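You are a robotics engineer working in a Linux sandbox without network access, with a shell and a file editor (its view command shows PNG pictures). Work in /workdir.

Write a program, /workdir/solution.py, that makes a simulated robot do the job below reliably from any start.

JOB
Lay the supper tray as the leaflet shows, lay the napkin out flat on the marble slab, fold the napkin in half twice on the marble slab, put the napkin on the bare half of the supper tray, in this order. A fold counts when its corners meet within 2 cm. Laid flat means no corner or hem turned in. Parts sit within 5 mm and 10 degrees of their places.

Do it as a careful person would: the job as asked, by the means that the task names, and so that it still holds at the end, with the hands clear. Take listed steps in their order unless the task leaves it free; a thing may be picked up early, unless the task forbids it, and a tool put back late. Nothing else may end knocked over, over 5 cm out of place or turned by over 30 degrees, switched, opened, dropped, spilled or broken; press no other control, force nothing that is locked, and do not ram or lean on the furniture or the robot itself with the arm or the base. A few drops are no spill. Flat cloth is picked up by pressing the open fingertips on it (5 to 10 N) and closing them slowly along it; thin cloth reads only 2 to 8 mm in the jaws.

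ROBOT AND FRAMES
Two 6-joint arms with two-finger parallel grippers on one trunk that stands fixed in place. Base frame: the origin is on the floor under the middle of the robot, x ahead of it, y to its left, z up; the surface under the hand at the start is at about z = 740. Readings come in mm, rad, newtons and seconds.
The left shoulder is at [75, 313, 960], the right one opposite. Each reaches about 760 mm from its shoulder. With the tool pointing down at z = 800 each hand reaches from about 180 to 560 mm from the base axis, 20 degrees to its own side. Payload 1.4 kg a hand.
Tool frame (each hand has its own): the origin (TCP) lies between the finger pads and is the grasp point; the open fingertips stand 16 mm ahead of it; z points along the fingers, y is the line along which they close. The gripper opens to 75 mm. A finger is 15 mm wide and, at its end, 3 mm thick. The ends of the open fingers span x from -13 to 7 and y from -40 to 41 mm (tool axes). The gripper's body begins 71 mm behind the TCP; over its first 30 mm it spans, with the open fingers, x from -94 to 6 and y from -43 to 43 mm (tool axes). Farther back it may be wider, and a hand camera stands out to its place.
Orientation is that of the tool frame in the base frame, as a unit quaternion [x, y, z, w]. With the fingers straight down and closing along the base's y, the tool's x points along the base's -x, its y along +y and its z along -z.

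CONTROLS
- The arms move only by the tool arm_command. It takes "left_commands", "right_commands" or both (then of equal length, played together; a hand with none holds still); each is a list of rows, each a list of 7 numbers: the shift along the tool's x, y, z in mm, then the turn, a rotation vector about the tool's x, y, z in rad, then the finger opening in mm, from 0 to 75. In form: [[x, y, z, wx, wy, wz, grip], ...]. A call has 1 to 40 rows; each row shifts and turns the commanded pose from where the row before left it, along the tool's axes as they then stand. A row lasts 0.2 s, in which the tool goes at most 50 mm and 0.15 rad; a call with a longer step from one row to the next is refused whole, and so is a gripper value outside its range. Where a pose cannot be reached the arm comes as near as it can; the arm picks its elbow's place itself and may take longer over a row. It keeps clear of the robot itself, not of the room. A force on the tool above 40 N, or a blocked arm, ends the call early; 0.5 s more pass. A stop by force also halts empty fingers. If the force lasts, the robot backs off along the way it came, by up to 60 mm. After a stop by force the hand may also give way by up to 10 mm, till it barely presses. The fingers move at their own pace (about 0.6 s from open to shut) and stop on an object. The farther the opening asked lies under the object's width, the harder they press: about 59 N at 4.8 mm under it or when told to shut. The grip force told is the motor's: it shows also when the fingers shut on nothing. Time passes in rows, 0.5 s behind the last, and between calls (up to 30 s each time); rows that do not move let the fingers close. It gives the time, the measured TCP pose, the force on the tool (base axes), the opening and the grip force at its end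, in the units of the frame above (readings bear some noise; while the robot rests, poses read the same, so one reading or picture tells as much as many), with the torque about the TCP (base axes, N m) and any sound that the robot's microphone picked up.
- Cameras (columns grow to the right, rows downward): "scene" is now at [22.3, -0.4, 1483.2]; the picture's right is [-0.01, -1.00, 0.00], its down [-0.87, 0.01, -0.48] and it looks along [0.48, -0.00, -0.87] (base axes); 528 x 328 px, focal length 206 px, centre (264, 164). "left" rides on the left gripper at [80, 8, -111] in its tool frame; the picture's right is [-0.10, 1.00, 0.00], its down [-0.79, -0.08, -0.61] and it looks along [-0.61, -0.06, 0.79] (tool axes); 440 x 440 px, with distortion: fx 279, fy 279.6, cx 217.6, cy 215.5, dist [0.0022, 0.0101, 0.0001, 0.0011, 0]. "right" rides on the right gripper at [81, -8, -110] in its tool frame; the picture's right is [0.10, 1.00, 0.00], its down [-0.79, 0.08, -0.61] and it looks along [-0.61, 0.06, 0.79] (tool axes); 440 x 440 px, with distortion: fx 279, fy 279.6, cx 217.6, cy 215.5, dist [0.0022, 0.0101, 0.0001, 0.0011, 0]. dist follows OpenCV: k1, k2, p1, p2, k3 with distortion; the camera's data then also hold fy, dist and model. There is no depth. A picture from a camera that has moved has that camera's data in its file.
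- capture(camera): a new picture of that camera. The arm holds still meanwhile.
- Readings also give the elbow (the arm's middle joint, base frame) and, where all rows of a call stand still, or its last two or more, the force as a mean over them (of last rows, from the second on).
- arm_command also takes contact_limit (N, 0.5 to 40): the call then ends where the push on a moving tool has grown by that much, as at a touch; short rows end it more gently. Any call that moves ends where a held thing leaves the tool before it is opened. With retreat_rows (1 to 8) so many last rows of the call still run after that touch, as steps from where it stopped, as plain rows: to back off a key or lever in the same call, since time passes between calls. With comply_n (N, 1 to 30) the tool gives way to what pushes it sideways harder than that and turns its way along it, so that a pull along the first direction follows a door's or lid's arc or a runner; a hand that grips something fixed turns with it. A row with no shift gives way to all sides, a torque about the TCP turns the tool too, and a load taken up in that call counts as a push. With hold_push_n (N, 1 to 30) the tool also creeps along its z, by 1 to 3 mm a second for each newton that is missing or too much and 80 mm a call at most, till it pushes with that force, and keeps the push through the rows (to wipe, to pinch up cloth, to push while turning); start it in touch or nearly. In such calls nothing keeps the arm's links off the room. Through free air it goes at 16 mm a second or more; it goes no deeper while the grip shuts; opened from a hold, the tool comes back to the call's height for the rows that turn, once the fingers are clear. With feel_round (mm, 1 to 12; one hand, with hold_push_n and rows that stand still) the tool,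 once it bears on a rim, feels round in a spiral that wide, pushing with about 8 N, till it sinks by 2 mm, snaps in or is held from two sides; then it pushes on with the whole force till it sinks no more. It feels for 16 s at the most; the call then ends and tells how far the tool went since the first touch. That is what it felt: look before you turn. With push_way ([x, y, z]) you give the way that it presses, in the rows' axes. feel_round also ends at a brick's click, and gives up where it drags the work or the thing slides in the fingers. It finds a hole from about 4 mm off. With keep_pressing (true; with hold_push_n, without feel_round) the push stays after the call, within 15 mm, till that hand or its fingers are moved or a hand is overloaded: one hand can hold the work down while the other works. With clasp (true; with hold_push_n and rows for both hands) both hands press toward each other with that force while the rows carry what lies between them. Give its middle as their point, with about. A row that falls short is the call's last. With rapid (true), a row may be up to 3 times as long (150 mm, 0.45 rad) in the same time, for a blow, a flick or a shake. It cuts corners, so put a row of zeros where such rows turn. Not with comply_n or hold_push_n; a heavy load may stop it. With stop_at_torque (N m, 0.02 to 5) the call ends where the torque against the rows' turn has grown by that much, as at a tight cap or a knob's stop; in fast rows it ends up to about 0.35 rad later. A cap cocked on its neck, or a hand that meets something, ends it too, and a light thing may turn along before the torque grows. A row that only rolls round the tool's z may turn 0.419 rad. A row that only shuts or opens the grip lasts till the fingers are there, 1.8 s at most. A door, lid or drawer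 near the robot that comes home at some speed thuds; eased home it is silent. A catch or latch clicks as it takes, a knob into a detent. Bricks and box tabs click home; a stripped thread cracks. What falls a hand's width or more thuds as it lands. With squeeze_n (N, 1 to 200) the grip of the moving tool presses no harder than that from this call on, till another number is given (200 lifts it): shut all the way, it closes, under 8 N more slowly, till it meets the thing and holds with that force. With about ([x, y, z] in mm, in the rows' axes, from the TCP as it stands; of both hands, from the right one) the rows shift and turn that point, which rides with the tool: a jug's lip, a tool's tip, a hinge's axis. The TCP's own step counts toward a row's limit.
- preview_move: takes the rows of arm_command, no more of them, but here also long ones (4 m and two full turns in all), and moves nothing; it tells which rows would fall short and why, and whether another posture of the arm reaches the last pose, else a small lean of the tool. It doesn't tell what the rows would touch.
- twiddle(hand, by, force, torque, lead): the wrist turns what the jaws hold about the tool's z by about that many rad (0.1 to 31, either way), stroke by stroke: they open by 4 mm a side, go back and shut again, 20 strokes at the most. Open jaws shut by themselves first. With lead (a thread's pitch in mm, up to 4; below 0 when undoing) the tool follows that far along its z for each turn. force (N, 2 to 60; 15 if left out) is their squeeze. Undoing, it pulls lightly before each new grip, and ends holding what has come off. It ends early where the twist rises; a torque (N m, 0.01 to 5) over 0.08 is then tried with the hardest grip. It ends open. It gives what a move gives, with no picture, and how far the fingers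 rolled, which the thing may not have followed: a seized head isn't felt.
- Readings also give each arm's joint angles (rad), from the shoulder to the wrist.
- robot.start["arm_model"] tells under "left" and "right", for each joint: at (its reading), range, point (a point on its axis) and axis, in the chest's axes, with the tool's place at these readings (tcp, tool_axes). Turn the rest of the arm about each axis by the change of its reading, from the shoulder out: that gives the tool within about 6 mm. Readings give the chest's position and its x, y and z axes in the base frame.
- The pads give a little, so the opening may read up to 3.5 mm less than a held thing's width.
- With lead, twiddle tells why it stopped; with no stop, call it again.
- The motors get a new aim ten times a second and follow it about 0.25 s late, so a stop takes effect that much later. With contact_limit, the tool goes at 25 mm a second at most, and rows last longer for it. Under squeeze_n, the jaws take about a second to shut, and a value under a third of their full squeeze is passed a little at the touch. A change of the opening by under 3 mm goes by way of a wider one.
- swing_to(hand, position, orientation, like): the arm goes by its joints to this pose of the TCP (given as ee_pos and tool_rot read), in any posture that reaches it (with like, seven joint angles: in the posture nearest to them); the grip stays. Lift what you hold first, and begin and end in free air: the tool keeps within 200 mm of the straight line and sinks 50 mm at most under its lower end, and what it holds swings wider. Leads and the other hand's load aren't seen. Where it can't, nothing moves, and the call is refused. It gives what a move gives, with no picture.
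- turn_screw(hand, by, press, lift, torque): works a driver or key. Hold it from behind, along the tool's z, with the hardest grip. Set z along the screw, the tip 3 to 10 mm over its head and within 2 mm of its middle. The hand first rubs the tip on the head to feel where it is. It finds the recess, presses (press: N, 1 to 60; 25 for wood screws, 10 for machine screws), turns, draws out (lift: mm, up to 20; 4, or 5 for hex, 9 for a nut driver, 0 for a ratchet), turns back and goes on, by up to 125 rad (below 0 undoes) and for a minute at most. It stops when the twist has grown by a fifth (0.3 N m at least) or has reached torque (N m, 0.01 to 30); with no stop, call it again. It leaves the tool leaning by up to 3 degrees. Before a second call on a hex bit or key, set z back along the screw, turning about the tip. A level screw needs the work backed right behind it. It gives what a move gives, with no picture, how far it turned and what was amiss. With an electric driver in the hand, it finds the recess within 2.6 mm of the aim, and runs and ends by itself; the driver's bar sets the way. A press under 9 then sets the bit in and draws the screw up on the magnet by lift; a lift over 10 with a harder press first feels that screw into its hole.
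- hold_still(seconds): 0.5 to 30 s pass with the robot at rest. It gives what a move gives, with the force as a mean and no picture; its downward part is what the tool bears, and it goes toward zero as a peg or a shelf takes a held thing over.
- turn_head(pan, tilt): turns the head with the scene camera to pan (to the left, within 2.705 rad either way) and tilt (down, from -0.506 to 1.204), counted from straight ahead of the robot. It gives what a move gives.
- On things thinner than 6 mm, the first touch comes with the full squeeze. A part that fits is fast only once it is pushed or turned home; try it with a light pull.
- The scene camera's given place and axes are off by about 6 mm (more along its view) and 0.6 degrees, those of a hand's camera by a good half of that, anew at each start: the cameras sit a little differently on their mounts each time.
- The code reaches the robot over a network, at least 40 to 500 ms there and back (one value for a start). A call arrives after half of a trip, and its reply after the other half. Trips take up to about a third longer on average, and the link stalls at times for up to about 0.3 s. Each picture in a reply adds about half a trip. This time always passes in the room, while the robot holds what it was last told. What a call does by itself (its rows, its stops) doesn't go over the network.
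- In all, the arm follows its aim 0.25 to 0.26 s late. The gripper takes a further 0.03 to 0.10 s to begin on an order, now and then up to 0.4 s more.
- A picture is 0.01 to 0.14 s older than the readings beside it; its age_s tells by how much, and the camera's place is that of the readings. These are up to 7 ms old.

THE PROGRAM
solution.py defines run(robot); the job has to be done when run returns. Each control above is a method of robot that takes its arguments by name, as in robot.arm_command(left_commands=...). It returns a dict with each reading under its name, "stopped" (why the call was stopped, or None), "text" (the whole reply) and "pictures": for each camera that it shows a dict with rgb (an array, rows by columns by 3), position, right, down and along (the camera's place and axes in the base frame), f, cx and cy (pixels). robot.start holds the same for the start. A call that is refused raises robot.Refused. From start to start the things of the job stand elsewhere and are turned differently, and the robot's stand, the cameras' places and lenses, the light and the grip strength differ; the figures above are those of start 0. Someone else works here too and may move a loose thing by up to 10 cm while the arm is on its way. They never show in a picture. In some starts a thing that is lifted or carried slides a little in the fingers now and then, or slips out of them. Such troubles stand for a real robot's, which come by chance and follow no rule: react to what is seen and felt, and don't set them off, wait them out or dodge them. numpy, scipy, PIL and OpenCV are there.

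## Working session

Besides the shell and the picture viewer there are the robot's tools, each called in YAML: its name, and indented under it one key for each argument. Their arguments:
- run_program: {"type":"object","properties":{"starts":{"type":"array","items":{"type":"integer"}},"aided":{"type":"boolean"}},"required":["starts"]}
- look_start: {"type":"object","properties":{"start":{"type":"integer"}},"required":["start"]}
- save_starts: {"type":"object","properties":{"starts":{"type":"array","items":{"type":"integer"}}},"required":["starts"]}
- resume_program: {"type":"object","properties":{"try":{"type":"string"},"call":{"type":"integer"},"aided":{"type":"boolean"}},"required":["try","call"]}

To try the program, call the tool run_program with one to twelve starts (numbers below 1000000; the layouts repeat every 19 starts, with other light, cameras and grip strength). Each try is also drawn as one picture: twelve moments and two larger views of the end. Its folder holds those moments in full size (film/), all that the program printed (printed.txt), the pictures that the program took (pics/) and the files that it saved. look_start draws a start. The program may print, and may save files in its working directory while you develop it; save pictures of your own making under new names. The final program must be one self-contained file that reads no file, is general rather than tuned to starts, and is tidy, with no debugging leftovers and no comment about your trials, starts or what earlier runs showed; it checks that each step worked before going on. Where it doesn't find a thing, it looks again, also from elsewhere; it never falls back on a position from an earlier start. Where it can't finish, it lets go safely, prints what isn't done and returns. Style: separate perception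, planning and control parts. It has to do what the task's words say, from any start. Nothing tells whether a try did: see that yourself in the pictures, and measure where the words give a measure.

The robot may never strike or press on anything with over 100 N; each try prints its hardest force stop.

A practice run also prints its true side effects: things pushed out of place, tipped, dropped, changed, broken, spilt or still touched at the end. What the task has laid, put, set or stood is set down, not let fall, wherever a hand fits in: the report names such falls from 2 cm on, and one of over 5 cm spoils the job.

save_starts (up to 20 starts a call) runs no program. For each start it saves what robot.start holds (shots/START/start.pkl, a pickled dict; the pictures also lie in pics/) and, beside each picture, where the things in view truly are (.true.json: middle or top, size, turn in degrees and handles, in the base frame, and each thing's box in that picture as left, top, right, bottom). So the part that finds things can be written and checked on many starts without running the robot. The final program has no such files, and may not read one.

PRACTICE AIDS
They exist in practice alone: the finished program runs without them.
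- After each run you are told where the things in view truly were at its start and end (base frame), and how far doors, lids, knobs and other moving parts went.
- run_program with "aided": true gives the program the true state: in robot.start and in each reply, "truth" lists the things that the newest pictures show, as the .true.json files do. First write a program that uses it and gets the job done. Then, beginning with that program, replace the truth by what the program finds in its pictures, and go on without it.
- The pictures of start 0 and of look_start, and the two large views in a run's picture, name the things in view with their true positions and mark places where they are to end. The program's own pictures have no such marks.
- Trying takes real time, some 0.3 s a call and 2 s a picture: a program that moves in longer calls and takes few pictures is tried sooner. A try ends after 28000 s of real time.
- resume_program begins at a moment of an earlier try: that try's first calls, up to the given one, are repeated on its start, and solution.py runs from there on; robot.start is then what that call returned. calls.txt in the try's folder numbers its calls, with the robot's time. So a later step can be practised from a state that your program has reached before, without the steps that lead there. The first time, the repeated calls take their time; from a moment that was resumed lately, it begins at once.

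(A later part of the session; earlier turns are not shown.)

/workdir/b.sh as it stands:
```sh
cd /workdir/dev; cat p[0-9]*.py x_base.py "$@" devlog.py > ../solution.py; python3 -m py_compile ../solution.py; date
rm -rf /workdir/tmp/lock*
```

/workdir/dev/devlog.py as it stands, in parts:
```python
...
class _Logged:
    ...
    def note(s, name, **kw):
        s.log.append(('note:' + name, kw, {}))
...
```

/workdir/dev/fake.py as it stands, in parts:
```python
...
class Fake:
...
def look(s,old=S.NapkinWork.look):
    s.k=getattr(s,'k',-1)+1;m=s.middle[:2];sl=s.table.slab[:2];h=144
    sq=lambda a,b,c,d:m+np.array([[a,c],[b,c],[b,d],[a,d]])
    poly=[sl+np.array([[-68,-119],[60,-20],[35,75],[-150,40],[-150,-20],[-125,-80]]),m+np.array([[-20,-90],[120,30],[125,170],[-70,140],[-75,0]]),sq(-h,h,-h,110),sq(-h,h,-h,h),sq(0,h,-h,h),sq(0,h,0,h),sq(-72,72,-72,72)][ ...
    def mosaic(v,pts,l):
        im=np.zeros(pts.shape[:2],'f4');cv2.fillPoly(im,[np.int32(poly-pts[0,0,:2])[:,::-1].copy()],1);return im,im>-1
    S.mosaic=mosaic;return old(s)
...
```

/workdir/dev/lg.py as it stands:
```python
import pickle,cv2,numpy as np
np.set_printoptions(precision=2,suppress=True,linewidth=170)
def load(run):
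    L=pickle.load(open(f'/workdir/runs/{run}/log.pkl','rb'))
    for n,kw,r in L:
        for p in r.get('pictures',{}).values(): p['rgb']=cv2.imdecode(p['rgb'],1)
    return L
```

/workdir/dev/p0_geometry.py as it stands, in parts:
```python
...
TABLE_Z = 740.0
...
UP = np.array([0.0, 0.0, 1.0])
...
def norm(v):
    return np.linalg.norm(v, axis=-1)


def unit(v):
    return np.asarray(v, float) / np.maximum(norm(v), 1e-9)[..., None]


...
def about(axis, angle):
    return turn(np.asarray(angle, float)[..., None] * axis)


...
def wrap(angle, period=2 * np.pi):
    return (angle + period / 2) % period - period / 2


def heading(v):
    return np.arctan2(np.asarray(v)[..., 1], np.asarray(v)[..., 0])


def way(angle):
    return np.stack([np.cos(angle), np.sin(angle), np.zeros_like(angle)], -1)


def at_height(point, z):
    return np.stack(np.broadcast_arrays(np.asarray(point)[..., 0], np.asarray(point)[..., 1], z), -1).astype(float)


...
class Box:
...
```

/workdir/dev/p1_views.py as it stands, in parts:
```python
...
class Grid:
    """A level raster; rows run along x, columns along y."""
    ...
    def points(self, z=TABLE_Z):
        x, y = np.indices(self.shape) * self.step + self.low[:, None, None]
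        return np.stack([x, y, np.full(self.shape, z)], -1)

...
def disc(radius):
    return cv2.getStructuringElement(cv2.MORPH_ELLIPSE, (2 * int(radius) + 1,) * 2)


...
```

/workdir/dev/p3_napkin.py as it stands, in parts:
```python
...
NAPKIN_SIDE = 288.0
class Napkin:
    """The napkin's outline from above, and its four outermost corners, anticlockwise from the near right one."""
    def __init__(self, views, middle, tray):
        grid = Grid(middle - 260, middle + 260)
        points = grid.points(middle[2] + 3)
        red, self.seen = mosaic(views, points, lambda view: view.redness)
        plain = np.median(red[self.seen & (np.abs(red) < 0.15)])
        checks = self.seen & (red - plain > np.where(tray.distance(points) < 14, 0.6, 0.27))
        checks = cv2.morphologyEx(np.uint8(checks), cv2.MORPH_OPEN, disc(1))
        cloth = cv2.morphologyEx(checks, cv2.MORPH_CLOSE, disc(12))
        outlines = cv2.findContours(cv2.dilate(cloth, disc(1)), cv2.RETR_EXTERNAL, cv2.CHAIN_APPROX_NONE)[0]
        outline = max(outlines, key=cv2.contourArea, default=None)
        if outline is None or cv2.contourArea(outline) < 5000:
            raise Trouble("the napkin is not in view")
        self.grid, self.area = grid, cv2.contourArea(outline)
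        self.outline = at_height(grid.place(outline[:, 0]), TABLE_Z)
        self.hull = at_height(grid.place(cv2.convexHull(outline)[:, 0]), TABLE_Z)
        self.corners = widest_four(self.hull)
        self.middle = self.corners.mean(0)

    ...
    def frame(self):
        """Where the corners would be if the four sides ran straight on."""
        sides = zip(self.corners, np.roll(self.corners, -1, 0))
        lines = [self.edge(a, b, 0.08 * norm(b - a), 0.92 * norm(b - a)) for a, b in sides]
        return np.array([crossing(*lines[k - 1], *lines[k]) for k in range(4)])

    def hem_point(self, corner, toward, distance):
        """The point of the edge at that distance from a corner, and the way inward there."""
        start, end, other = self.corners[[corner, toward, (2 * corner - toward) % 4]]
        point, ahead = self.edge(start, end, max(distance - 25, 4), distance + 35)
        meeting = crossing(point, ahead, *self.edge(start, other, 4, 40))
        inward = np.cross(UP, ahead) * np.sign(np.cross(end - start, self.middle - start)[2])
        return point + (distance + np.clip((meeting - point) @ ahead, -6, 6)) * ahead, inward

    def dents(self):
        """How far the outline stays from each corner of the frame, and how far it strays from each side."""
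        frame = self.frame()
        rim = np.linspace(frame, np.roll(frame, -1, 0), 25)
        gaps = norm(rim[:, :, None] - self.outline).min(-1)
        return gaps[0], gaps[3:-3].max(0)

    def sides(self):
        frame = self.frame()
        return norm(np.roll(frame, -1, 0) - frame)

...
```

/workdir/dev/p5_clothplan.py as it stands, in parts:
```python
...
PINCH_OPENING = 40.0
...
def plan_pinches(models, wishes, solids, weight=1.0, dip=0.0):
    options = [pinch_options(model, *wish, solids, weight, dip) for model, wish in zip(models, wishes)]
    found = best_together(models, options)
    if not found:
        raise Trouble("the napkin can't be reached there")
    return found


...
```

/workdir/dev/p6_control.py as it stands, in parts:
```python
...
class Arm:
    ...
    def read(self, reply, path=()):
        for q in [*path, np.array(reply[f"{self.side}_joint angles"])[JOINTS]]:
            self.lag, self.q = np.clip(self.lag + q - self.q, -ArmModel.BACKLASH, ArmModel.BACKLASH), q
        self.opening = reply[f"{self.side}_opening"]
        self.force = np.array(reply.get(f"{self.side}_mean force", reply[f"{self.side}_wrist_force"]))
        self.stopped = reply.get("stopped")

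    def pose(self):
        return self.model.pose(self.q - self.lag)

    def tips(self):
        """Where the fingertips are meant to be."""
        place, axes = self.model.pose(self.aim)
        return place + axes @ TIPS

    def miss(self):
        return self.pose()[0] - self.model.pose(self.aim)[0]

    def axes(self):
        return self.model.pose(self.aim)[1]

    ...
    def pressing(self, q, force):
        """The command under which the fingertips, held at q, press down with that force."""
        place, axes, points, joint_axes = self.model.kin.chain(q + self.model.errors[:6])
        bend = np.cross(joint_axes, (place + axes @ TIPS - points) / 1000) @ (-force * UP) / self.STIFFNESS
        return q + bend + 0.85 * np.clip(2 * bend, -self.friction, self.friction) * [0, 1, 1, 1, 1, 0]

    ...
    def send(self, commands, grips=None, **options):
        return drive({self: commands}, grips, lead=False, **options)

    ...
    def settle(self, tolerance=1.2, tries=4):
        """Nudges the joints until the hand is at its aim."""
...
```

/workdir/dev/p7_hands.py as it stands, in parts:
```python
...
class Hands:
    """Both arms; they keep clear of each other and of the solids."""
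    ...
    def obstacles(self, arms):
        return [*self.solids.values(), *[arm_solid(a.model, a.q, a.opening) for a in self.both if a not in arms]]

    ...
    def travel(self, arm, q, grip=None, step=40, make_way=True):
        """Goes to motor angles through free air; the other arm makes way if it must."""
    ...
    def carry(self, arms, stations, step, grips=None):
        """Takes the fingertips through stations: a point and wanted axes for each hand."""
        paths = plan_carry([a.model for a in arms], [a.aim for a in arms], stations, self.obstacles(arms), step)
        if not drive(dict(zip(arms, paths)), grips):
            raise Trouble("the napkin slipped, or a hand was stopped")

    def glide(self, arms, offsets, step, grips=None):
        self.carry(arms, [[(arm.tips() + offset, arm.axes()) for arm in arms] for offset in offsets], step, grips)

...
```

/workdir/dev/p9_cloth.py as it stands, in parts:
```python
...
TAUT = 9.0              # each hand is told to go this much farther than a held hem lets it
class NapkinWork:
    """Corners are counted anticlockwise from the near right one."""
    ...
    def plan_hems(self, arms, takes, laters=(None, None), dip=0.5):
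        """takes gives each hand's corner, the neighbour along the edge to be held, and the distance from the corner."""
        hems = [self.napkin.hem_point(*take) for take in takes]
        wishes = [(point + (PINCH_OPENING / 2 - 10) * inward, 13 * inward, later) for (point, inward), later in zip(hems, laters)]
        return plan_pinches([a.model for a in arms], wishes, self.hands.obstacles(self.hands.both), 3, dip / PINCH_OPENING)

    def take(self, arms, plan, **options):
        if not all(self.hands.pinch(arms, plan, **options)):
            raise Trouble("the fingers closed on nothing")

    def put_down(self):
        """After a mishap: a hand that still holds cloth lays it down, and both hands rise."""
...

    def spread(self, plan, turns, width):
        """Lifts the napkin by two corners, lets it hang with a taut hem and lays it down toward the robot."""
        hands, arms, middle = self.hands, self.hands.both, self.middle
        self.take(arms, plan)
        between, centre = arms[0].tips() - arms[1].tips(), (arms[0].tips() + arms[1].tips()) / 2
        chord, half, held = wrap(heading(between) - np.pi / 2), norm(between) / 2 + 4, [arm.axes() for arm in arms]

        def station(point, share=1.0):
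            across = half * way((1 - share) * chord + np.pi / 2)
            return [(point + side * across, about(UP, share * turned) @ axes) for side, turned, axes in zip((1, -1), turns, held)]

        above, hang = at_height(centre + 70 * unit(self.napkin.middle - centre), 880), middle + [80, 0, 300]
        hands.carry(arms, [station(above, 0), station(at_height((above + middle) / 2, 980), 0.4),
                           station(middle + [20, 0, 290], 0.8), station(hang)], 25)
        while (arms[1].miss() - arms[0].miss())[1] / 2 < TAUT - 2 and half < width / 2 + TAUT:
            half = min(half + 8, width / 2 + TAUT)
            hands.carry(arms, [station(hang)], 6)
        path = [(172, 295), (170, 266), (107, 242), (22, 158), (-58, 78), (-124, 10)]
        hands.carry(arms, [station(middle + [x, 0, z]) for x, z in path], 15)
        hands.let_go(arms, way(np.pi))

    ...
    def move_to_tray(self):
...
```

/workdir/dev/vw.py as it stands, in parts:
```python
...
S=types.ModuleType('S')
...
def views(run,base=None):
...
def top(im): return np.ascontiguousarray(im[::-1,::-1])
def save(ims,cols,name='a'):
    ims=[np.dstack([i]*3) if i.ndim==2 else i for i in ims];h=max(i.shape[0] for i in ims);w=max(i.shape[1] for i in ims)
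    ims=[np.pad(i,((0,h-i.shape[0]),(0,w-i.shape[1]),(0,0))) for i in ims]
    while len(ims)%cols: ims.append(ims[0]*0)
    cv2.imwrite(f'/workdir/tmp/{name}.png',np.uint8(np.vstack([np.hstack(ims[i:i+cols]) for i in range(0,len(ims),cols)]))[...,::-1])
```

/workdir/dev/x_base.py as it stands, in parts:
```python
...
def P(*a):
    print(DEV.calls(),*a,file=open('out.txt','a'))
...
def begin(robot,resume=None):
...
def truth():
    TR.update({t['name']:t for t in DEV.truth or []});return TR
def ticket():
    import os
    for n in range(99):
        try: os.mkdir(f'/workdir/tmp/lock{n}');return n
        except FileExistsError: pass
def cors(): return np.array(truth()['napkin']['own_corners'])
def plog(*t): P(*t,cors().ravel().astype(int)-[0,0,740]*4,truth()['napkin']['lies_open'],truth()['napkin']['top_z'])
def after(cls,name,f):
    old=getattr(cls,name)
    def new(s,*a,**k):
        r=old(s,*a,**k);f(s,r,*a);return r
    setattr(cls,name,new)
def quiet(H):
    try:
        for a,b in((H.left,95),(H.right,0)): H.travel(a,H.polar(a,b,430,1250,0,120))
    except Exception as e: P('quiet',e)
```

View /workdir/tmp/a.png

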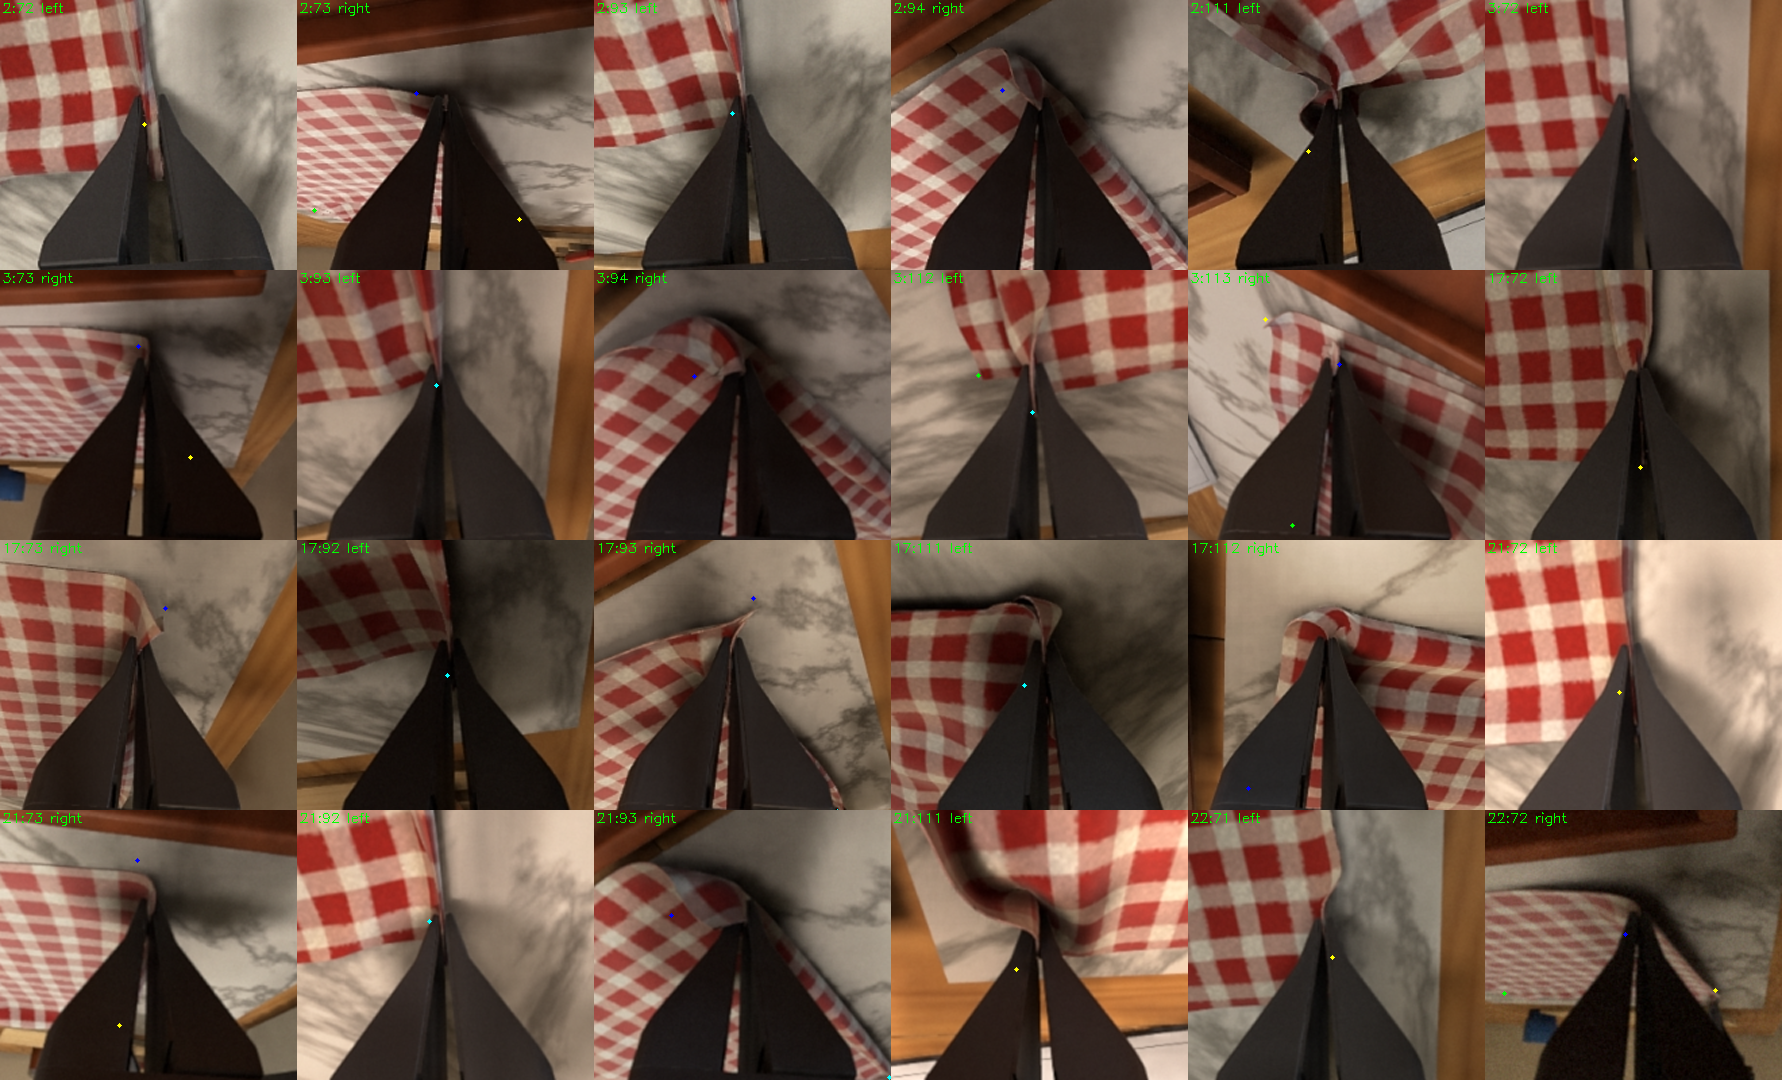

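```bash
cd /workdir && cat > tmp/g.py <<'E'
import sys;sys.path.insert(0,'/workdir/dev')
from vw import *
out=[]
for s,ks in ((2,(78,80)),(21,(78,80)),(10,(76,78)),(13,(79,81)),(22,(77,79))):
    V=views(f'024_start{s}');vs=[V[k] for k in V if ks[0]-3<=k<=ks[1] and V[k].opening<.3];T=vs[-1].truth
    if s==2: print(T['napkin'])
    m=np.array(T['supper tray']['centre'])+[15,330,0];g=S.Grid(m-220,m+220,1.25);p=g.points(743)
    a=S.mosaic(vs,p,lambda v:v.redness)[0];b=S.mosaic(vs,p,lambda v:v.logs[...,0]-v.logs[...,1])[0]
    out+=[top(cv2.applyColorMap(np.uint8(np.clip(x*400+60,0,255)),cv2.COLORMAP_TURBO)[...,::-1]) for x in (a,b-np.percentile(b,25))]
save(out[::2]+out[1::2],5)
E
python3 tmp/g.py
```

```text
{'name': 'napkin', 'centre': [393.0, 304.0, 742.0], 'corners': [[244.0, 425.0, 744.0], [257.0, 153.0, 751.0], [544.0, 166.0, 741.0], [525.0, 452.0, 743.0]], 'top_z': 755.0, 'own_corners': [[525.0, 452.0, 743.0], [544.0, 166.0, 741.0], [257.0, 153.0, 751.0], [256.0, 418.0, 741.0]], 'lies_open': 0.93}
```

View /workdir/tmp/a.png

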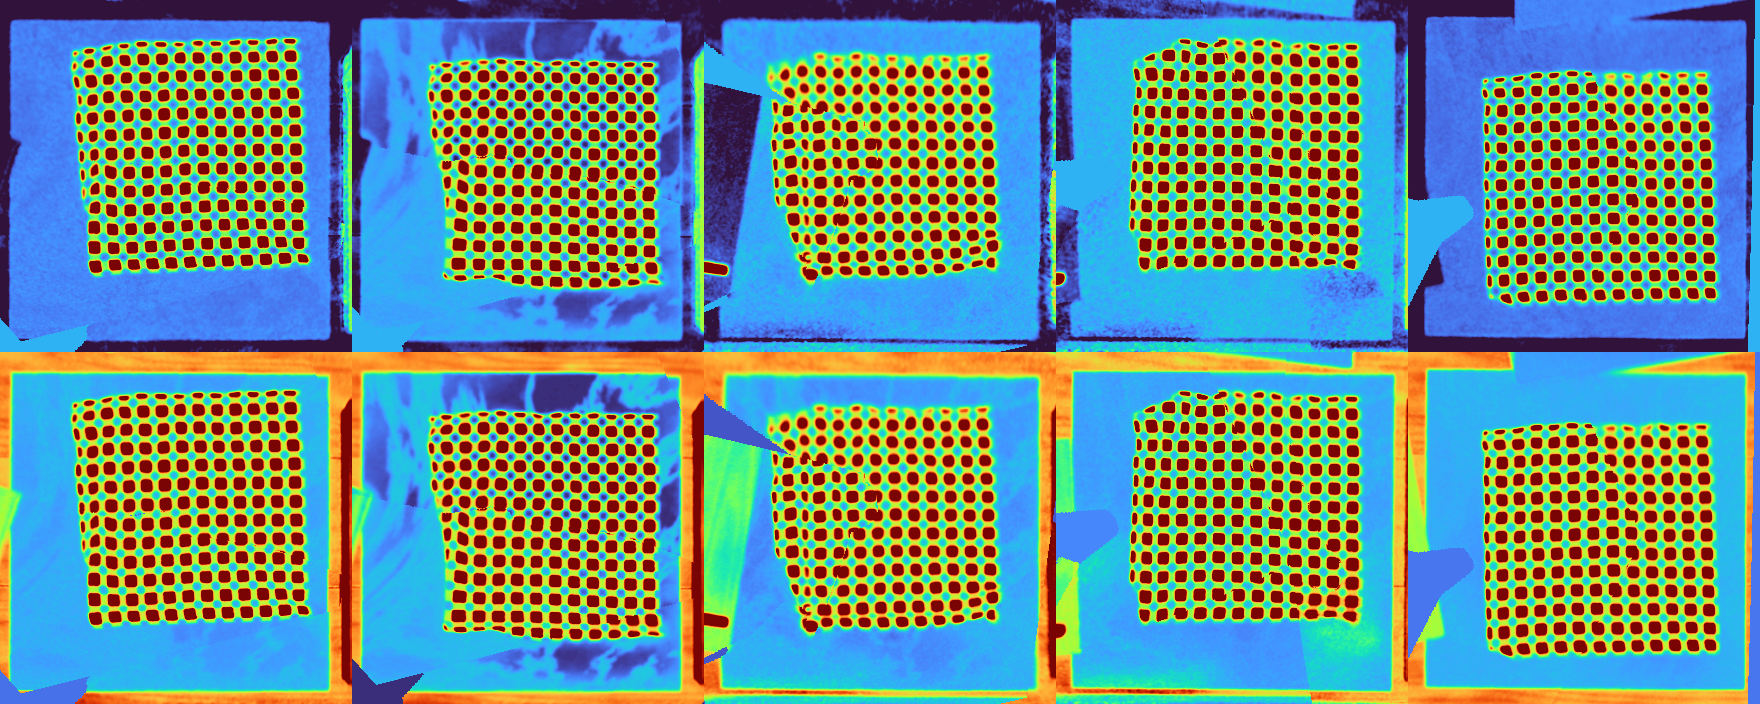

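```bash
cd /workdir && python3 - <<'E'
import re
p='dev/p3_napkin.py';s=open(p).read()
s=s.replace("""        cloth = cv2.morphologyEx(checks, cv2.MORPH_CLOSE, disc(12))
        outlines = cv2.findContours(cv2.dilate(cloth, disc(1)), cv2.RETR_EXTERNAL, cv2.CHAIN_APPROX_NONE)[0]
""","""        whole = cv2.dilate(cv2.erode(checks, disc(5)), disc(9))     # a whole check has pale cloth around it
        cloth = cv2.morphologyEx(checks | whole, cv2.MORPH_CLOSE, disc(14))
        outlines = cv2.findContours(cv2.dilate(cloth, disc(1)), cv2.RETR_EXTERNAL, cv2.CHAIN_APPROX_NONE)[0]
""")
open(p,'w').write(s)
E
cat > tmp/g.py <<'E'
import sys;sys.path.insert(0,'/workdir/dev')
from vw import *
for s in (2,3,7,10,13,14,17,21,22,27,29):
    run=f'024_start{s}';L=load(run);V=views(run);i=-1;row=[]
    for n,kw,r in L:
        if not n.startswith('note'): i+=1
        if n=='note:napkin': row.append((i,kw))
    for i,kw in row[2:4]:
        vs=[V[k] for k in sorted(V) if k<=i][-kw['count']:]
        N=S.Napkin(vs,kw['slab'],S.Box(kw['slab']-[15,330,-12],[170,115,12]));T=vs[-1].truth['napkin']
        print(s,i,T['lies_open'],round(N.area/288**2,2),N.sides().astype(int),np.round(N.dents()).ravel().astype(int),(T['centre']-N.frame().mean(0))[:2].astype(int))
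E
python3 tmp/g.py
```

```text
2 80 0.93 0.97 [287 288 288 277] [4 6 9 2 3 5 4 2] [ 4 -5]
2 101 0.97 1.0 [297 290 279 295] [ 6 10 15 11  3  5  2  8] [ 4 -8]
3 80 0.95 0.98 [279 290 289 296] [12 11 17 15  8  3  2  2] [1 0]
3 101 0.96 1.0 [288 293 281 298] [ 3 14  6 12  2  4  4  4] [1 0]
7 81 0.87 0.88 [294 249 278 261] [ 5  7  8 11  3  3 19  2] [ 1 10]
7 102 0.94 0.97 [291 287 278 289] [ 1 15  2 17  3  6  5  4] [-2 -3]
10 78 0.88 0.89 [271 291 285 261] [11  6 26 10  3 11 14 10] [4 4]
10 98 0.89 0.92 [294 280 282 264] [13  7 22  6  7 12  8  4] [3 2]
13 81 0.93 0.97 [281 283 290 292] [ 5  6 25 12  3  8  8  5] [1 2]
13 104 0.91 0.94 [274 293 288 273] [ 3  7  9 11  3  3  6  3] [ 1 -2]
14 82 0.93 0.97 [289 284 281 288] [15  5  8  5  3  4  6  4] [ 3 -3]
14 103 0.96 1.01 [293 300 279 295] [ 5 10 15 16  2  4  6  2] [ 2 -5]
17 80 0.93 0.97 [285 279 283 297] [ 5 10 15  9 10  6  2  3] [1 0]
17 100 0.96 1.0 [298 286 281 293] [ 5 11  7  6  2  3  2  2] [ 2 -1]
21 80 0.88 0.92 [292 294 278 257] [15  7 13  1  3  5  7 10] [ 2 -1]
21 100 0.97 1.0 [295 294 282 292] [ 2 13 13  9  3  5  3  5] [ 4 -7]
22 79 0.96 0.99 [284 285 293 293] [ 5  6  9 12  2  6  2  2] [2 3]
22 100 0.45 0.47 [138 290 128 297] [11  5  4  7  2  6  3  5] [9 2]
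27 74 0.45 0.45 [198 121 252 250] [20  5  5 31  8 10 15 20] [18 17]
27 98 0.89 0.91 [279 290 295 246] [ 3  4 18  3  5  9  7  2] [2 3]
29 83 0.91 0.94 [287 287 275 278] [11  5 10  5  2  4  8  6] [1 2]
29 105 0.52 0.53 [165 303 152 262] [12  8 18  1  8  6 10 11] [-6 -4]
```

```bash
cd /workdir && python3 - <<'E'
p='dev/p3_napkin.py';s=open(p).read()
s=s.replace("cv2.findContours(cv2.dilate(cloth, disc(1)), ","cv2.findContours(cloth, ")
open(p,'w').write(s)
E
cat > dev/x_cloth.py <<'E'

def yaw_of(x): return int(np.degrees(wrap(heading(x.axes()[:,1])-np.pi/2)))
def tp(arms): return np.array([a.tips()+a.miss()-[0,0,740] for a in arms]).ravel().round().astype(int)
after(Hands,'pinch',lambda s,r,arms,*a:plog('pinch',[(x.opening,yaw_of(x),int(np.degrees(np.arcsin(-x.pose()[1][2,0])))) for x in arms],tp(arms)))
def looked(s,r):
    DEV.note('napkin',count=len(s.views),slab=s.table.slab);plog('LOOK',round(r.area/288**2,2),r.sides().astype(int),np.round(r.dents()).ravel().astype(int))
after(NapkinWork,'look',looked)
def let_go(s,arms,ahead,z=6,pat=False):
    plog('landed',tp(arms),[yaw_of(a) for a in arms])
    mid=np.mean([a.tips() for a in arms],0);held=[a.axes() for a in arms]
    pts=[at_height(a.tips()+a.miss()*(len(arms)==2),740+z) for a in arms]
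    lean=[-h[:,2]@ahead for h in held]
    def st(d,up=0): return [(p+d*ahead+(up+13*abs(h[2,1]))*UP,h) for p,h in zip(pts,held)]
    s.carry(arms,[st(12,2)],5,[10,18,26])
    for a in arms: a.settle(2.5,2)
    s.carry(arms,[st(26),st(36,-2)]+[st(37,-z-2)]*pat,4)
    plog('swept',tp(arms))
    s.glide(arms,[25*UP,60*UP-25*ahead],12,[26,26,PINCH_OPENING])
Hands.let_go=let_go
def pat(W,k,where,rows):
    H=W.hands;a=H.left;f=W.napkin.frame();out=unit(f[k]-f.mean(0))
    hover,above,touch,shut=plan_pinches([a.model],[(f[k]-where*out,-(40-where)*out,None)],H.obstacles([a]))[0]
    H.travel(a,hover,0);ax=a.axes()
    H.carry([a],[[(f[k]-42*out+z*UP,ax)] for z in (45,14)],12);a.settle(2,2)
    H.carry([a],[[(f[k]-(where+10)*out+9*UP,ax)],[(f[k]-where*out+2*UP,ax)]],4)
    a.send([a.pressing(touch,8)]*rows+[touch]);plog('pressed',k,tp([a]))
    H.glide([a],[20*UP,60*UP],10);plog('patted')
def plan_spread(self, first, second, insets):
    chord = wrap(heading(self.napkin.corners[first] - self.napkin.corners[second]) - np.pi / 2)
    takes = [(first, second, insets[0]), (second, first, insets[1])]
    inwards = [heading(self.napkin.hem_point(*take)[1]) for take in takes]
    turns = [-chord - wrap(inward - chord, np.pi) for inward in inwards]
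    laters = [(self.middle + [-120, y, 0], inward + turned) for y, inward, turned in zip((110, -110), inwards, turns)]
    return self.plan_hems(self.hands.both, takes, laters), turns, NAPKIN_SIDE - sum(insets)
def fold(self,arms,takes,low,dip,lean=0,pat=False,slack=11):
    hands, frame = self.hands, self.napkin.frame();a, b, _ = takes[0]
    ahead = unit(frame[(2 * a - b) % 4] + frame[(a + 2) % 4] - frame[a] - frame[b])
    before=cors();lower=np.argsort(before@ahead)[2:]
    self.take(arms, self.plan_hems(arms, takes, [(frame[(2 * a - b) % 4], heading(ahead)) for a, b, _ in takes], dip))
    starts, held = np.array([at_height(arm.tips(), TABLE_Z) for arm in arms]), [arm.axes() for arm in arms]
    starts=starts+TAUT*unit(starts-starts.mean(0))
    def go(*path,step=10):
        hands.carry(arms,[[(s+np.broadcast_to(d,2)[i]*ahead+np.broadcast_to(z,2)[i]*UP,about(np.cross(UP,ahead),l*lean)@h) for i,(s,h) in enumerate(zip(starts,held))] for d,z,l in path],step)
    go((0,25,0),(30,62,0),(80,85,0))
    moved=(cors()-before)[lower]@ahead
    far=np.array([(frame[(2*a-b)%4]-s)@ahead+moved[norm(before[lower]-frame[(2*a-b)%4]).argmin()] for s,(a,b,_) in zip(starts,takes)])
    plog('apex',tp(arms),'far',far.round(),'moved',moved.round())
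    for a in arms: a.look()
    c=far-144;T=c+9
    go((c+4,T-slack,.1),(c+.5*(T-slack-5),.87*(T-slack-5),.4),(c+.87*(T-slack-9),.5*(T-slack-9),.8),(c+T-slack-9,low+8,1))
    plog('low',tp(arms))
    for e in (-4,10):
        go((c+T+e,low+2,1),step=5);plog('pull',e,tp(arms))
    for a in arms: a.look()
    hands.let_go(arms,ahead,low,pat)
class Tb: pass
def run(robot):
    n=ticket();H=begin(robot);T=Tb();tray=np.array(truth()['supper tray']['centre']);T.slab=at_height(tray+[15,330,0],740);T.bare=tray+[-64,0,0];P('variant',n)
    H.solids=dict(tray=Box(tray,[170,115,12]),things=Box(tray+[125,0,30],[35,105,48]),leaflet=Box(T.slab+[310,0,130],[5,330,150],about([0,1,0],.47)))
    T.tray=H.solids['tray'];W=NapkinWork(H,T)
    def attempt(f):
        for _ in range(2):
            try: f();return W.look()
            except Trouble as t: P('TROUBLE',t);W.put_down();W.look()
    try:
        W.look();attempt(W.draw_out)
        W.middle[0]=405;attempt(lambda:W.spread(*plan_spread(W,3,0,(38,36))))
        W.middle[0]=max(385,T.slab[0]-50);attempt(lambda:W.spread(*plan_spread(W,1,0,(40,40))))
        for k,f in enumerate(W.napkin.frame()):
            if cors()[norm(cors()-f).argmin(),2]>746: pat(W,k,(7,16)[n%2],(4,25)[n//2%2])
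        W.look();inset=(38,62)[n//6]
        attempt(lambda:fold(W,H.both,[(3,0,inset),(0,3,inset)],7,.5,pat=n%2))
        attempt(lambda:fold(W,[H.left],[(1,0,(72,56)[n%2])],11,1.2,lean=(0,.4,.7)[n%3],pat=n//2%2))
        H.let_go=lambda arms,ahead:let_go(H,arms,ahead,20);W.move_to_tray()
        W.middle=at_height(T.bare,748);W.table.slab=W.middle;W.look()
    finally: quiet(H)
E
cat dev/fake.py; sh b.sh x_cloth.py;  OMP_NUM_THREADS=1 python3 dev/fake.py 2 8 2>&1 | cut -c1-120
```

```text
# kinematic stand-in for dry runs of the planning code
import sys,pickle,json,glob,numpy as np,os
sys.path.insert(0,'/workdir');import solution as S
from scipy.spatial.transform import Rotation
class Fake:
    class Refused(Exception):pass
    def __init__(s,n):
        s.start=pickle.load(open(f'/workdir/shots/{n}/start.pkl','rb'))
        s.start['truth']=sum([json.load(open(f))['things'] for f in glob.glob(f'/workdir/shots/{n}/pics/*.true.json')],[])
        s.k={h:S.Kinematics(s.start,h) for h in('left','right')};s.p={h:s.k[h].pose(s.k[h].at) for h in s.k};s.r=dict(s.start);s.t=0
    def rep(s):
        for h in s.k: s.r[h+'_joint angles']=np.insert(s.k[h].solve(*s.p[h]),2,0)
        return dict(s.r,pictures={})
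    def swing_to(s,hand,position,orientation,like=None): s.p[hand]=np.array(position),Rotation.from_quat(orientation).as_matrix();return s.rep()
    def arm_command(s,**kw):
        for h in s.k:
            for r in kw.get(h+'_commands',[]):
                p,R=s.p[h];s.p[h]=p+R@r[:3],R@S.turn(r[3:6]);s.r[h+'_opening']=max(r[6],1.5)
        return s.rep()
    def capture(s,camera): return s.start
    def hold_still(s,seconds): return s.rep()
S.Calibration.solve=lambda s:0;S.Calibration.add=lambda s,v:0
import cv2
def look(s,old=S.NapkinWork.look):
    s.k=getattr(s,'k',-1)+1;m=s.middle[:2];sl=s.table.slab[:2];h=144
    sq=lambda a,b,c,d:m+np.array([[a,c],[b,c],[b,d],[a,d]])
    poly=[sl+np.array([[-68,-119],[60,-20],[35,75],[-150,40],[-150,-20],[-125,-80]]),m+np.array([[-20,-90],[120,30],[125,170],[-70,140],[-75,0]]),sq(-h,h,-h,110),sq(-h,h,-h,h),sq(0,h,-h,h),sq(0,h,0,h),sq(-72,72,-72,72)][s.k]
    def mosaic(v,pts,l):
        im=np.zeros(pts.shape[:2],'f4');cv2.fillPoly(im,[np.int32(poly-pts[0,0,:2])[:,::-1].copy()],1);return im,im>-1
    S.mosaic=mosaic;return old(s)
S.NapkinWork.look=look
os.chdir('/workdir/tmp')
for n in sys.argv[1:]:
    open('out.txt','w');S.run(Fake(int(n)));t=open('out.txt').read();print(n,[l.split('] [')[0] for l in t.split('\n') if ' pinch [' in l],t[t.find('Traceback'):][-900:])
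os.system('rm -rf /workdir/tmp/lock*')
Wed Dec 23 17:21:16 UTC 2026
CRASH IndexError('list index out of range')
real time 11 cpu 11
2 ['46 pinch [(1.5, -38, 0)', '61 pinch [(1.5, 88, -9), (1.5, 90, 34)', '85 pinch [(1.5, 0, 0), (1.5, 52, 34)', '107 pin
  File "/workdir/solution.py", line 1297, in run
    try: _run(w)
         ~~~~^^^
  File "/workdir/solution.py", line 1270, in run
    W.middle=at_height(T.bare,748);W.table.slab=W.middle;W.look()
                                                         ~~~~~~^^
  File "/workdir/dev/fake.py", line 27, in look
    poly=[sl+np.array([[-68,-119],[60,-20],[35,75],[-150,40],[-150,-20],[-125,-80]]),m+np.array([[-20,-90],[120,30],[125
         ~~~~~~~~~~~~~~~~~~~~~~~~~~~~~~~~~~~~~~~~~~~~~~~~~~~~~~~~~~~~~~~~~~~~~~~~~~~~~~~~~~~~~~~~~~~~~~~~~~~~~~~~~~~~~~~
IndexError: list index out of range


CRASH IndexError('list index out of range')
real time 12 cpu 23
8 ['46 pinch [(1.5, -38, 0)', '59 pinch [(1.5, 80, -9), (1.5, 120, 9)', '81 pinch [(1.5, -30, 24), (1.5, 37, 19)', '103 
  File "/workdir/solution.py", line 1297, in run
    try: _run(w)
         ~~~~^^^
  File "/workdir/solution.py", line 1270, in run
    W.middle=at_height(T.bare,748);W.table.slab=W.middle;W.look()
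                                                         ~~~~~~^^
  File "/workdir/dev/fake.py", line 27, in look
    poly=[sl+np.array([[-68,-119],[60,-20],[35,75],[-150,40],[-150,-20],[-125,-80]]),m+np.array([[-20,-90],[120,30],[125
         ~~~~~~~~~~~~~~~~~~~~~~~~~~~~~~~~~~~~~~~~~~~~~~~~~~~~~~~~~~~~~~~~~~~~~~~~~~~~~~~~~~~~~~~~~~~~~~~~~~~~~~~~~~~~~~~
IndexError: list index out of range
```

```bash
cd /workdir && python3 - <<'E'
p='dev/p9_cloth.py';s=open(p).read()
s=s.replace("def spread(self, plan, turns, width):","def spread(self, plan, turns, width, sense=1):")
s=s.replace("middle + [80, 0, 300]","middle + [80 * sense, 0, 300]").replace("station(middle + [20, 0, 290], 0.8)","station(middle + [20 * sense, 0, 290], 0.8)")
s=s.replace("""[station(middle + [x, 0, z]) for x, z in path], 15)
        hands.let_go(arms, way(np.pi))""","""[station(middle + [x * sense, 0, z]) for x, z in path], 15)
        hands.let_go(arms, sense * way(np.pi))""")
open(p,'w').write(s)
p='dev/x_cloth.py';s=open(p).read()
s=s.replace("""        W.middle[0]=405;attempt(lambda:W.spread(*plan_spread(W,3,0,(38,36))))
        W.middle[0]=max(385,T.slab[0]-50);attempt(lambda:W.spread(*plan_spread(W,1,0,(40,40))))
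""","""        if n%3==0:
            W.middle[0]=405;attempt(lambda:W.spread(*plan_spread(W,3,0,(38,36))))
            W.middle[0]=max(385,T.slab[0]-50);attempt(lambda:W.spread(*plan_spread(W,1,0,(24,30))))
        else:
            W.middle[0]=max(372,T.slab[0]-50);W.k=2;attempt(lambda:W.spread(*plan_spread(W,3,0,((38,55)[n%3-1],36)),-1))
""").replace("inset=(38,62)[n//6]","inset=(36,50)[n//6]")
open(p,'w').write(s)
p='dev/fake.py';s=open(p).read()
s=s.replace("sq(-h,h,-h,h),sq(0","sq(-h,h,-h,h),sq(-h,h,-h,h),sq(0").replace("if ' pinch [' in l]","if ' pinch [' in l or 'TROUB' in l]").replace("l.split('] [')[0]","l.split('] [')[0].replace('1.5, ','').replace('pinch ','')")
open(p,'w').write(s)
E
sh b.sh x_cloth.py;  OMP_NUM_THREADS=1 python3 dev/fake.py 2 2 3 8 8 17 10 7 2>&1 | cut -c1-220
```

```text
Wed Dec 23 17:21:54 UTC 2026
real time 11 cpu 11
2 ['46 [(-38, 0)', '61 [(88, -9), (90, 34)', '83 [(-15, 14), (37, 14)', '105 [(89, 0), (90, 14)', '127 [(14, -5)', '146 [(0, 0)'] 

CRASH IndexError('list index out of range')
real time 11 cpu 22
2 ['46 [(-38, 0)', '61 [(88, -9), (90, 34)', "69 TROUBLE the napkin can't be carried that way", '83 [(89, 0), (90, 14)', "87 TROUBLE the napkin can't be carried that way", '105 [(89, 0), (90, 24)', '125 [(0, 0)', '142 [(
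  File "/workdir/solution.py", line 1300, in run
    try: _run(w)
         ~~~~^^^
  File "/workdir/solution.py", line 1273, in run
    W.middle=at_height(T.bare,748);W.table.slab=W.middle;W.look()
                                                         ~~~~~~^^
  File "/workdir/dev/fake.py", line 27, in look
    poly=[sl+np.array([[-68,-119],[60,-20],[35,75],[-150,40],[-150,-20],[-125,-80]]),m+np.array([[-20,-90],[120,30],[125,170],[-70,140],[-75,0]]),sq(-h,h,-h,110),sq(-h,h,-h,h),sq(-h,h,-h,h),sq(0,h,-h,h),sq(0,h,0,h),sq(-7
         ~~~~~~~~~~~~~~~~~~~~~~~~~~~~~~~~~~~~~~~~~~~~~~~~~~~~~~~~~~~~~~~~~~~~~~~~~~~~~~~~~~~~~~~~~~~~~~~~~~~~~~~~~~~~~~~~~~~~~~~~~~~~~~~~~~~~~~~~~~~~~~~~~~~~~~~~~~~~~~~~~~~~~~~~~~~~~~~~~~~~~~~~~~~~~~~~~~~~~~~~~~~~~~~~~~~
IndexError: list index out of range


real time 9 cpu 31
3 ['46 [(-38, 0)', '61 [(88, -14), (90, 34)', '88 [(90, 0), (90, 14)', '112 [(7, 0)', '129 [(0, 0)'] 

real time 10 cpu 41
8 ['46 [(-38, 0)', '59 [(80, -9), (120, 9)', '81 [(-15, 25), (45, 19)', '101 [(-89, 9), (90, 14)', '125 [(-14, 35)', '142 [(0, 0)'] 

real time 8 cpu 49
8 ['46 [(-38, 0)', '59 [(80, -9), (120, 9)', '83 [(-89, 5), (90, 19)', '107 [(0, 45)', '124 [(0, 0)'] 

real time 9 cpu 57
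17 ['48 [(-38, 0)', '61 [(88, -19), (121, 14)', '84 [(-89, -4), (90, 24)', '106 [(7, 4)', '123 [(0, 0)'] 

real time 11 cpu 68
10 ['46 [(-38, 0)', '59 [(88, -19), (120, 14)', '81 [(-22, 19), (-29, 4)', '107 [(90, -14), (90, 14)', '129 [(22, 0)', '150 [(0, 0)'] 

real time 9 cpu 77
7 ['46 [(-38, 0)', '59 [(88, -14), (98, 24)', '87 [(90, -4), (90, 19)', '111 [(15, -5)', '128 [(0, 0)'] 
```

```bash
cd /workdir && sed -i 's|raise Trouble("the napkin can.t be carried that way")|raise Trouble(f"the napkin can'"'"'t be carried to {np.round(station[0][0])}" + str([len(c) for c, _ in options]))|' dev/p5_clothplan.py && sh b.sh x_cloth.py; mkdir tmp/lock0; OMP_NUM_THREADS=1 python3 dev/fake.py 2 2>&1 | grep TROUB | cut -c1-260
```

```text
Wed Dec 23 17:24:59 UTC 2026
2 ['46 [(-38, 0)', '61 [(88, -9), (90, 34)', "69 TROUBLE the napkin can't be carried to [532. 413. 744.][348, 0]", '83 [(89, 0), (90, 14)', "87 TROUBLE the napkin can't be carried to [532. 412. 744.][367, 0]", '105 [(89, 0), (90, 24)', '125 [(0, 0)', '142 [(0,
```

```bash
cd /workdir && python3 - <<'E'
import json,glob
for n in range(19):
    T={}
    for m in (n,n+19):
        for f in glob.glob(f'shots/{m}/pics/*.true.json'): T.update({t['name']:t for t in json.load(open(f))['things']})
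    c=T['supper tray']['centre'];b=T.get('serving board',{})
    print(n,c[:2],'board',b.get('centre'),b.get('turn_deg',b.get('yaw_deg')),'leaf',T.get('supper tray leaflet',{}).get('centre'))
print(b)
E
```

```text
0 [350.0, -150.0] board [335.0, 470.0, 750.0] None leaf [678.0, 158.0, 873.0]
1 [400.0, -150.0] board [395.0, 483.0, 750.0] None leaf None
2 [350.0, 0.0] board [309.0, 633.0, 750.0] None leaf None
3 [400.0, 0.0] board [399.0, 609.0, 750.0] None leaf None
4 [350.0, -50.0] board [345.0, 605.0, 750.0] None leaf None
5 [350.0, -100.0] board [332.0, 554.0, 750.0] None leaf None
6 [350.0, -100.0] board [335.0, 510.0, 750.0] None leaf [690.0, 229.0, 873.0]
7 [350.0, -50.0] board [328.0, 559.0, 750.0] None leaf None
8 [350.0, -200.0] board [352.0, 391.0, 750.0] None leaf None
9 [450.0, -50.0] board [442.0, 558.0, 750.0] None leaf None
10 [350.0, -100.0] board [357.0, 476.0, 750.0] None leaf None
11 [400.0, -150.0] board [385.0, 470.0, 750.0] None leaf [747.0, 217.0, 873.0]
12 [350.0, -100.0] board [313.0, 482.0, 750.0] None leaf [711.0, 167.0, 873.0]
13 [350.0, -100.0] board [339.0, 504.0, 750.0] None leaf [689.0, 282.0, 873.0]
14 [350.0, -50.0] board [311.0, 584.0, 750.0] None leaf None
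15 [350.0, -100.0] board [342.0, 522.0, 750.0] None leaf None
16 [400.0, -150.0] board [362.0, 498.0, 750.0] None leaf None
17 [400.0, -150.0] board [406.0, 486.0, 750.0] None leaf [751.0, 83.0, 873.0]
18 [350.0, -100.0] board [368.0, 565.0, 750.0] None leaf None
{'name': 'serving board', 'centre': [368.0, 565.0, 750.0], 'size': [160.0, 270.0, 20.0], 'yaw': -80.0, 'tilt': 0, 'foot_top_z': [740.0, 760.0], 'box': [184, 87, 322, 269]}
```

```bash
cd /workdir && sed -i 's/if n%3==0:/W.middle[1]=T.slab[1]-45\n        if n%3==0 or tray[1]>-20:/' dev/x_cloth.py && sh b.sh x_cloth.py; mkdir tmp/lock0; OMP_NUM_THREADS=1 python3 dev/fake.py 7 3 2>&1 | cut -c1-260; sh b.sh x_cloth.py
```

```text
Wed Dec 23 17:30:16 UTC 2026
real time 8 cpu 9
7 ['46 [(-38, 0)', '59 [(88, -14), (98, 24)', '89 [(90, -9), (90, 9)', '115 [(37, -4)', '132 [(0, 0)'] 

CRASH IndexError('list index out of range')
real time 11 cpu 20
3 ['46 [(-38, 0)', '61 [(88, -9), (90, 34)', '83 [(-59, 34), (30, 9)', '105 [(90, 0), (90, 14)', "114 TROUBLE the napkin can't be carried to [573. 408. 745.][310, 0]", '130 [(90, 0), (90, 24)', '150 [(0, 0)', '167 [(0, 0)'] Traceback (most recent call last):
  File "/workdir/solution.py", line 1301, in run
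    try: _run(w)
         ~~~~^^^
  File "/workdir/solution.py", line 1274, in run
    W.middle=at_height(T.bare,748);W.table.slab=W.middle;W.look()
                                                         ~~~~~~^^
  File "/workdir/dev/fake.py", line 27, in look
    poly=[sl+np.array([[-68,-119],[60,-20],[35,75],[-150,40],[-150,-20],[-125,-80]]),m+np.array([[-20,-90],[120,30],[125,170],[-70,140],[-75,0]]),sq(-h,h,-h,110),sq(-h,h,-h,h),sq(-h,h,-h,h),sq(0,h,-h,h),sq(0,h,0,h),sq(-72,72,-72,72)][s.k]
         ~~~~~~~~~~~~~~~~~~~~~~~~~~~~~~~~~~~~~~~~~~~~~~~~~~~~~~~~~~~~~~~~~~~~~~~~~~~~~~~~~~~~~~~~~~~~~~~~~~~~~~~~~~~~~~~~~~~~~~~~~~~~~~~~~~~~~~~~~~~~~~~~~~~~~~~~~~~~~~~~~~~~~~~~~~~~~~~~~~~~~~~~~~~~~~~~~~~~~~~~~~~~~~~~~~~~~~~~~~~~~~~~^^^^^
IndexError: list index out of range


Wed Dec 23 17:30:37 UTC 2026
```

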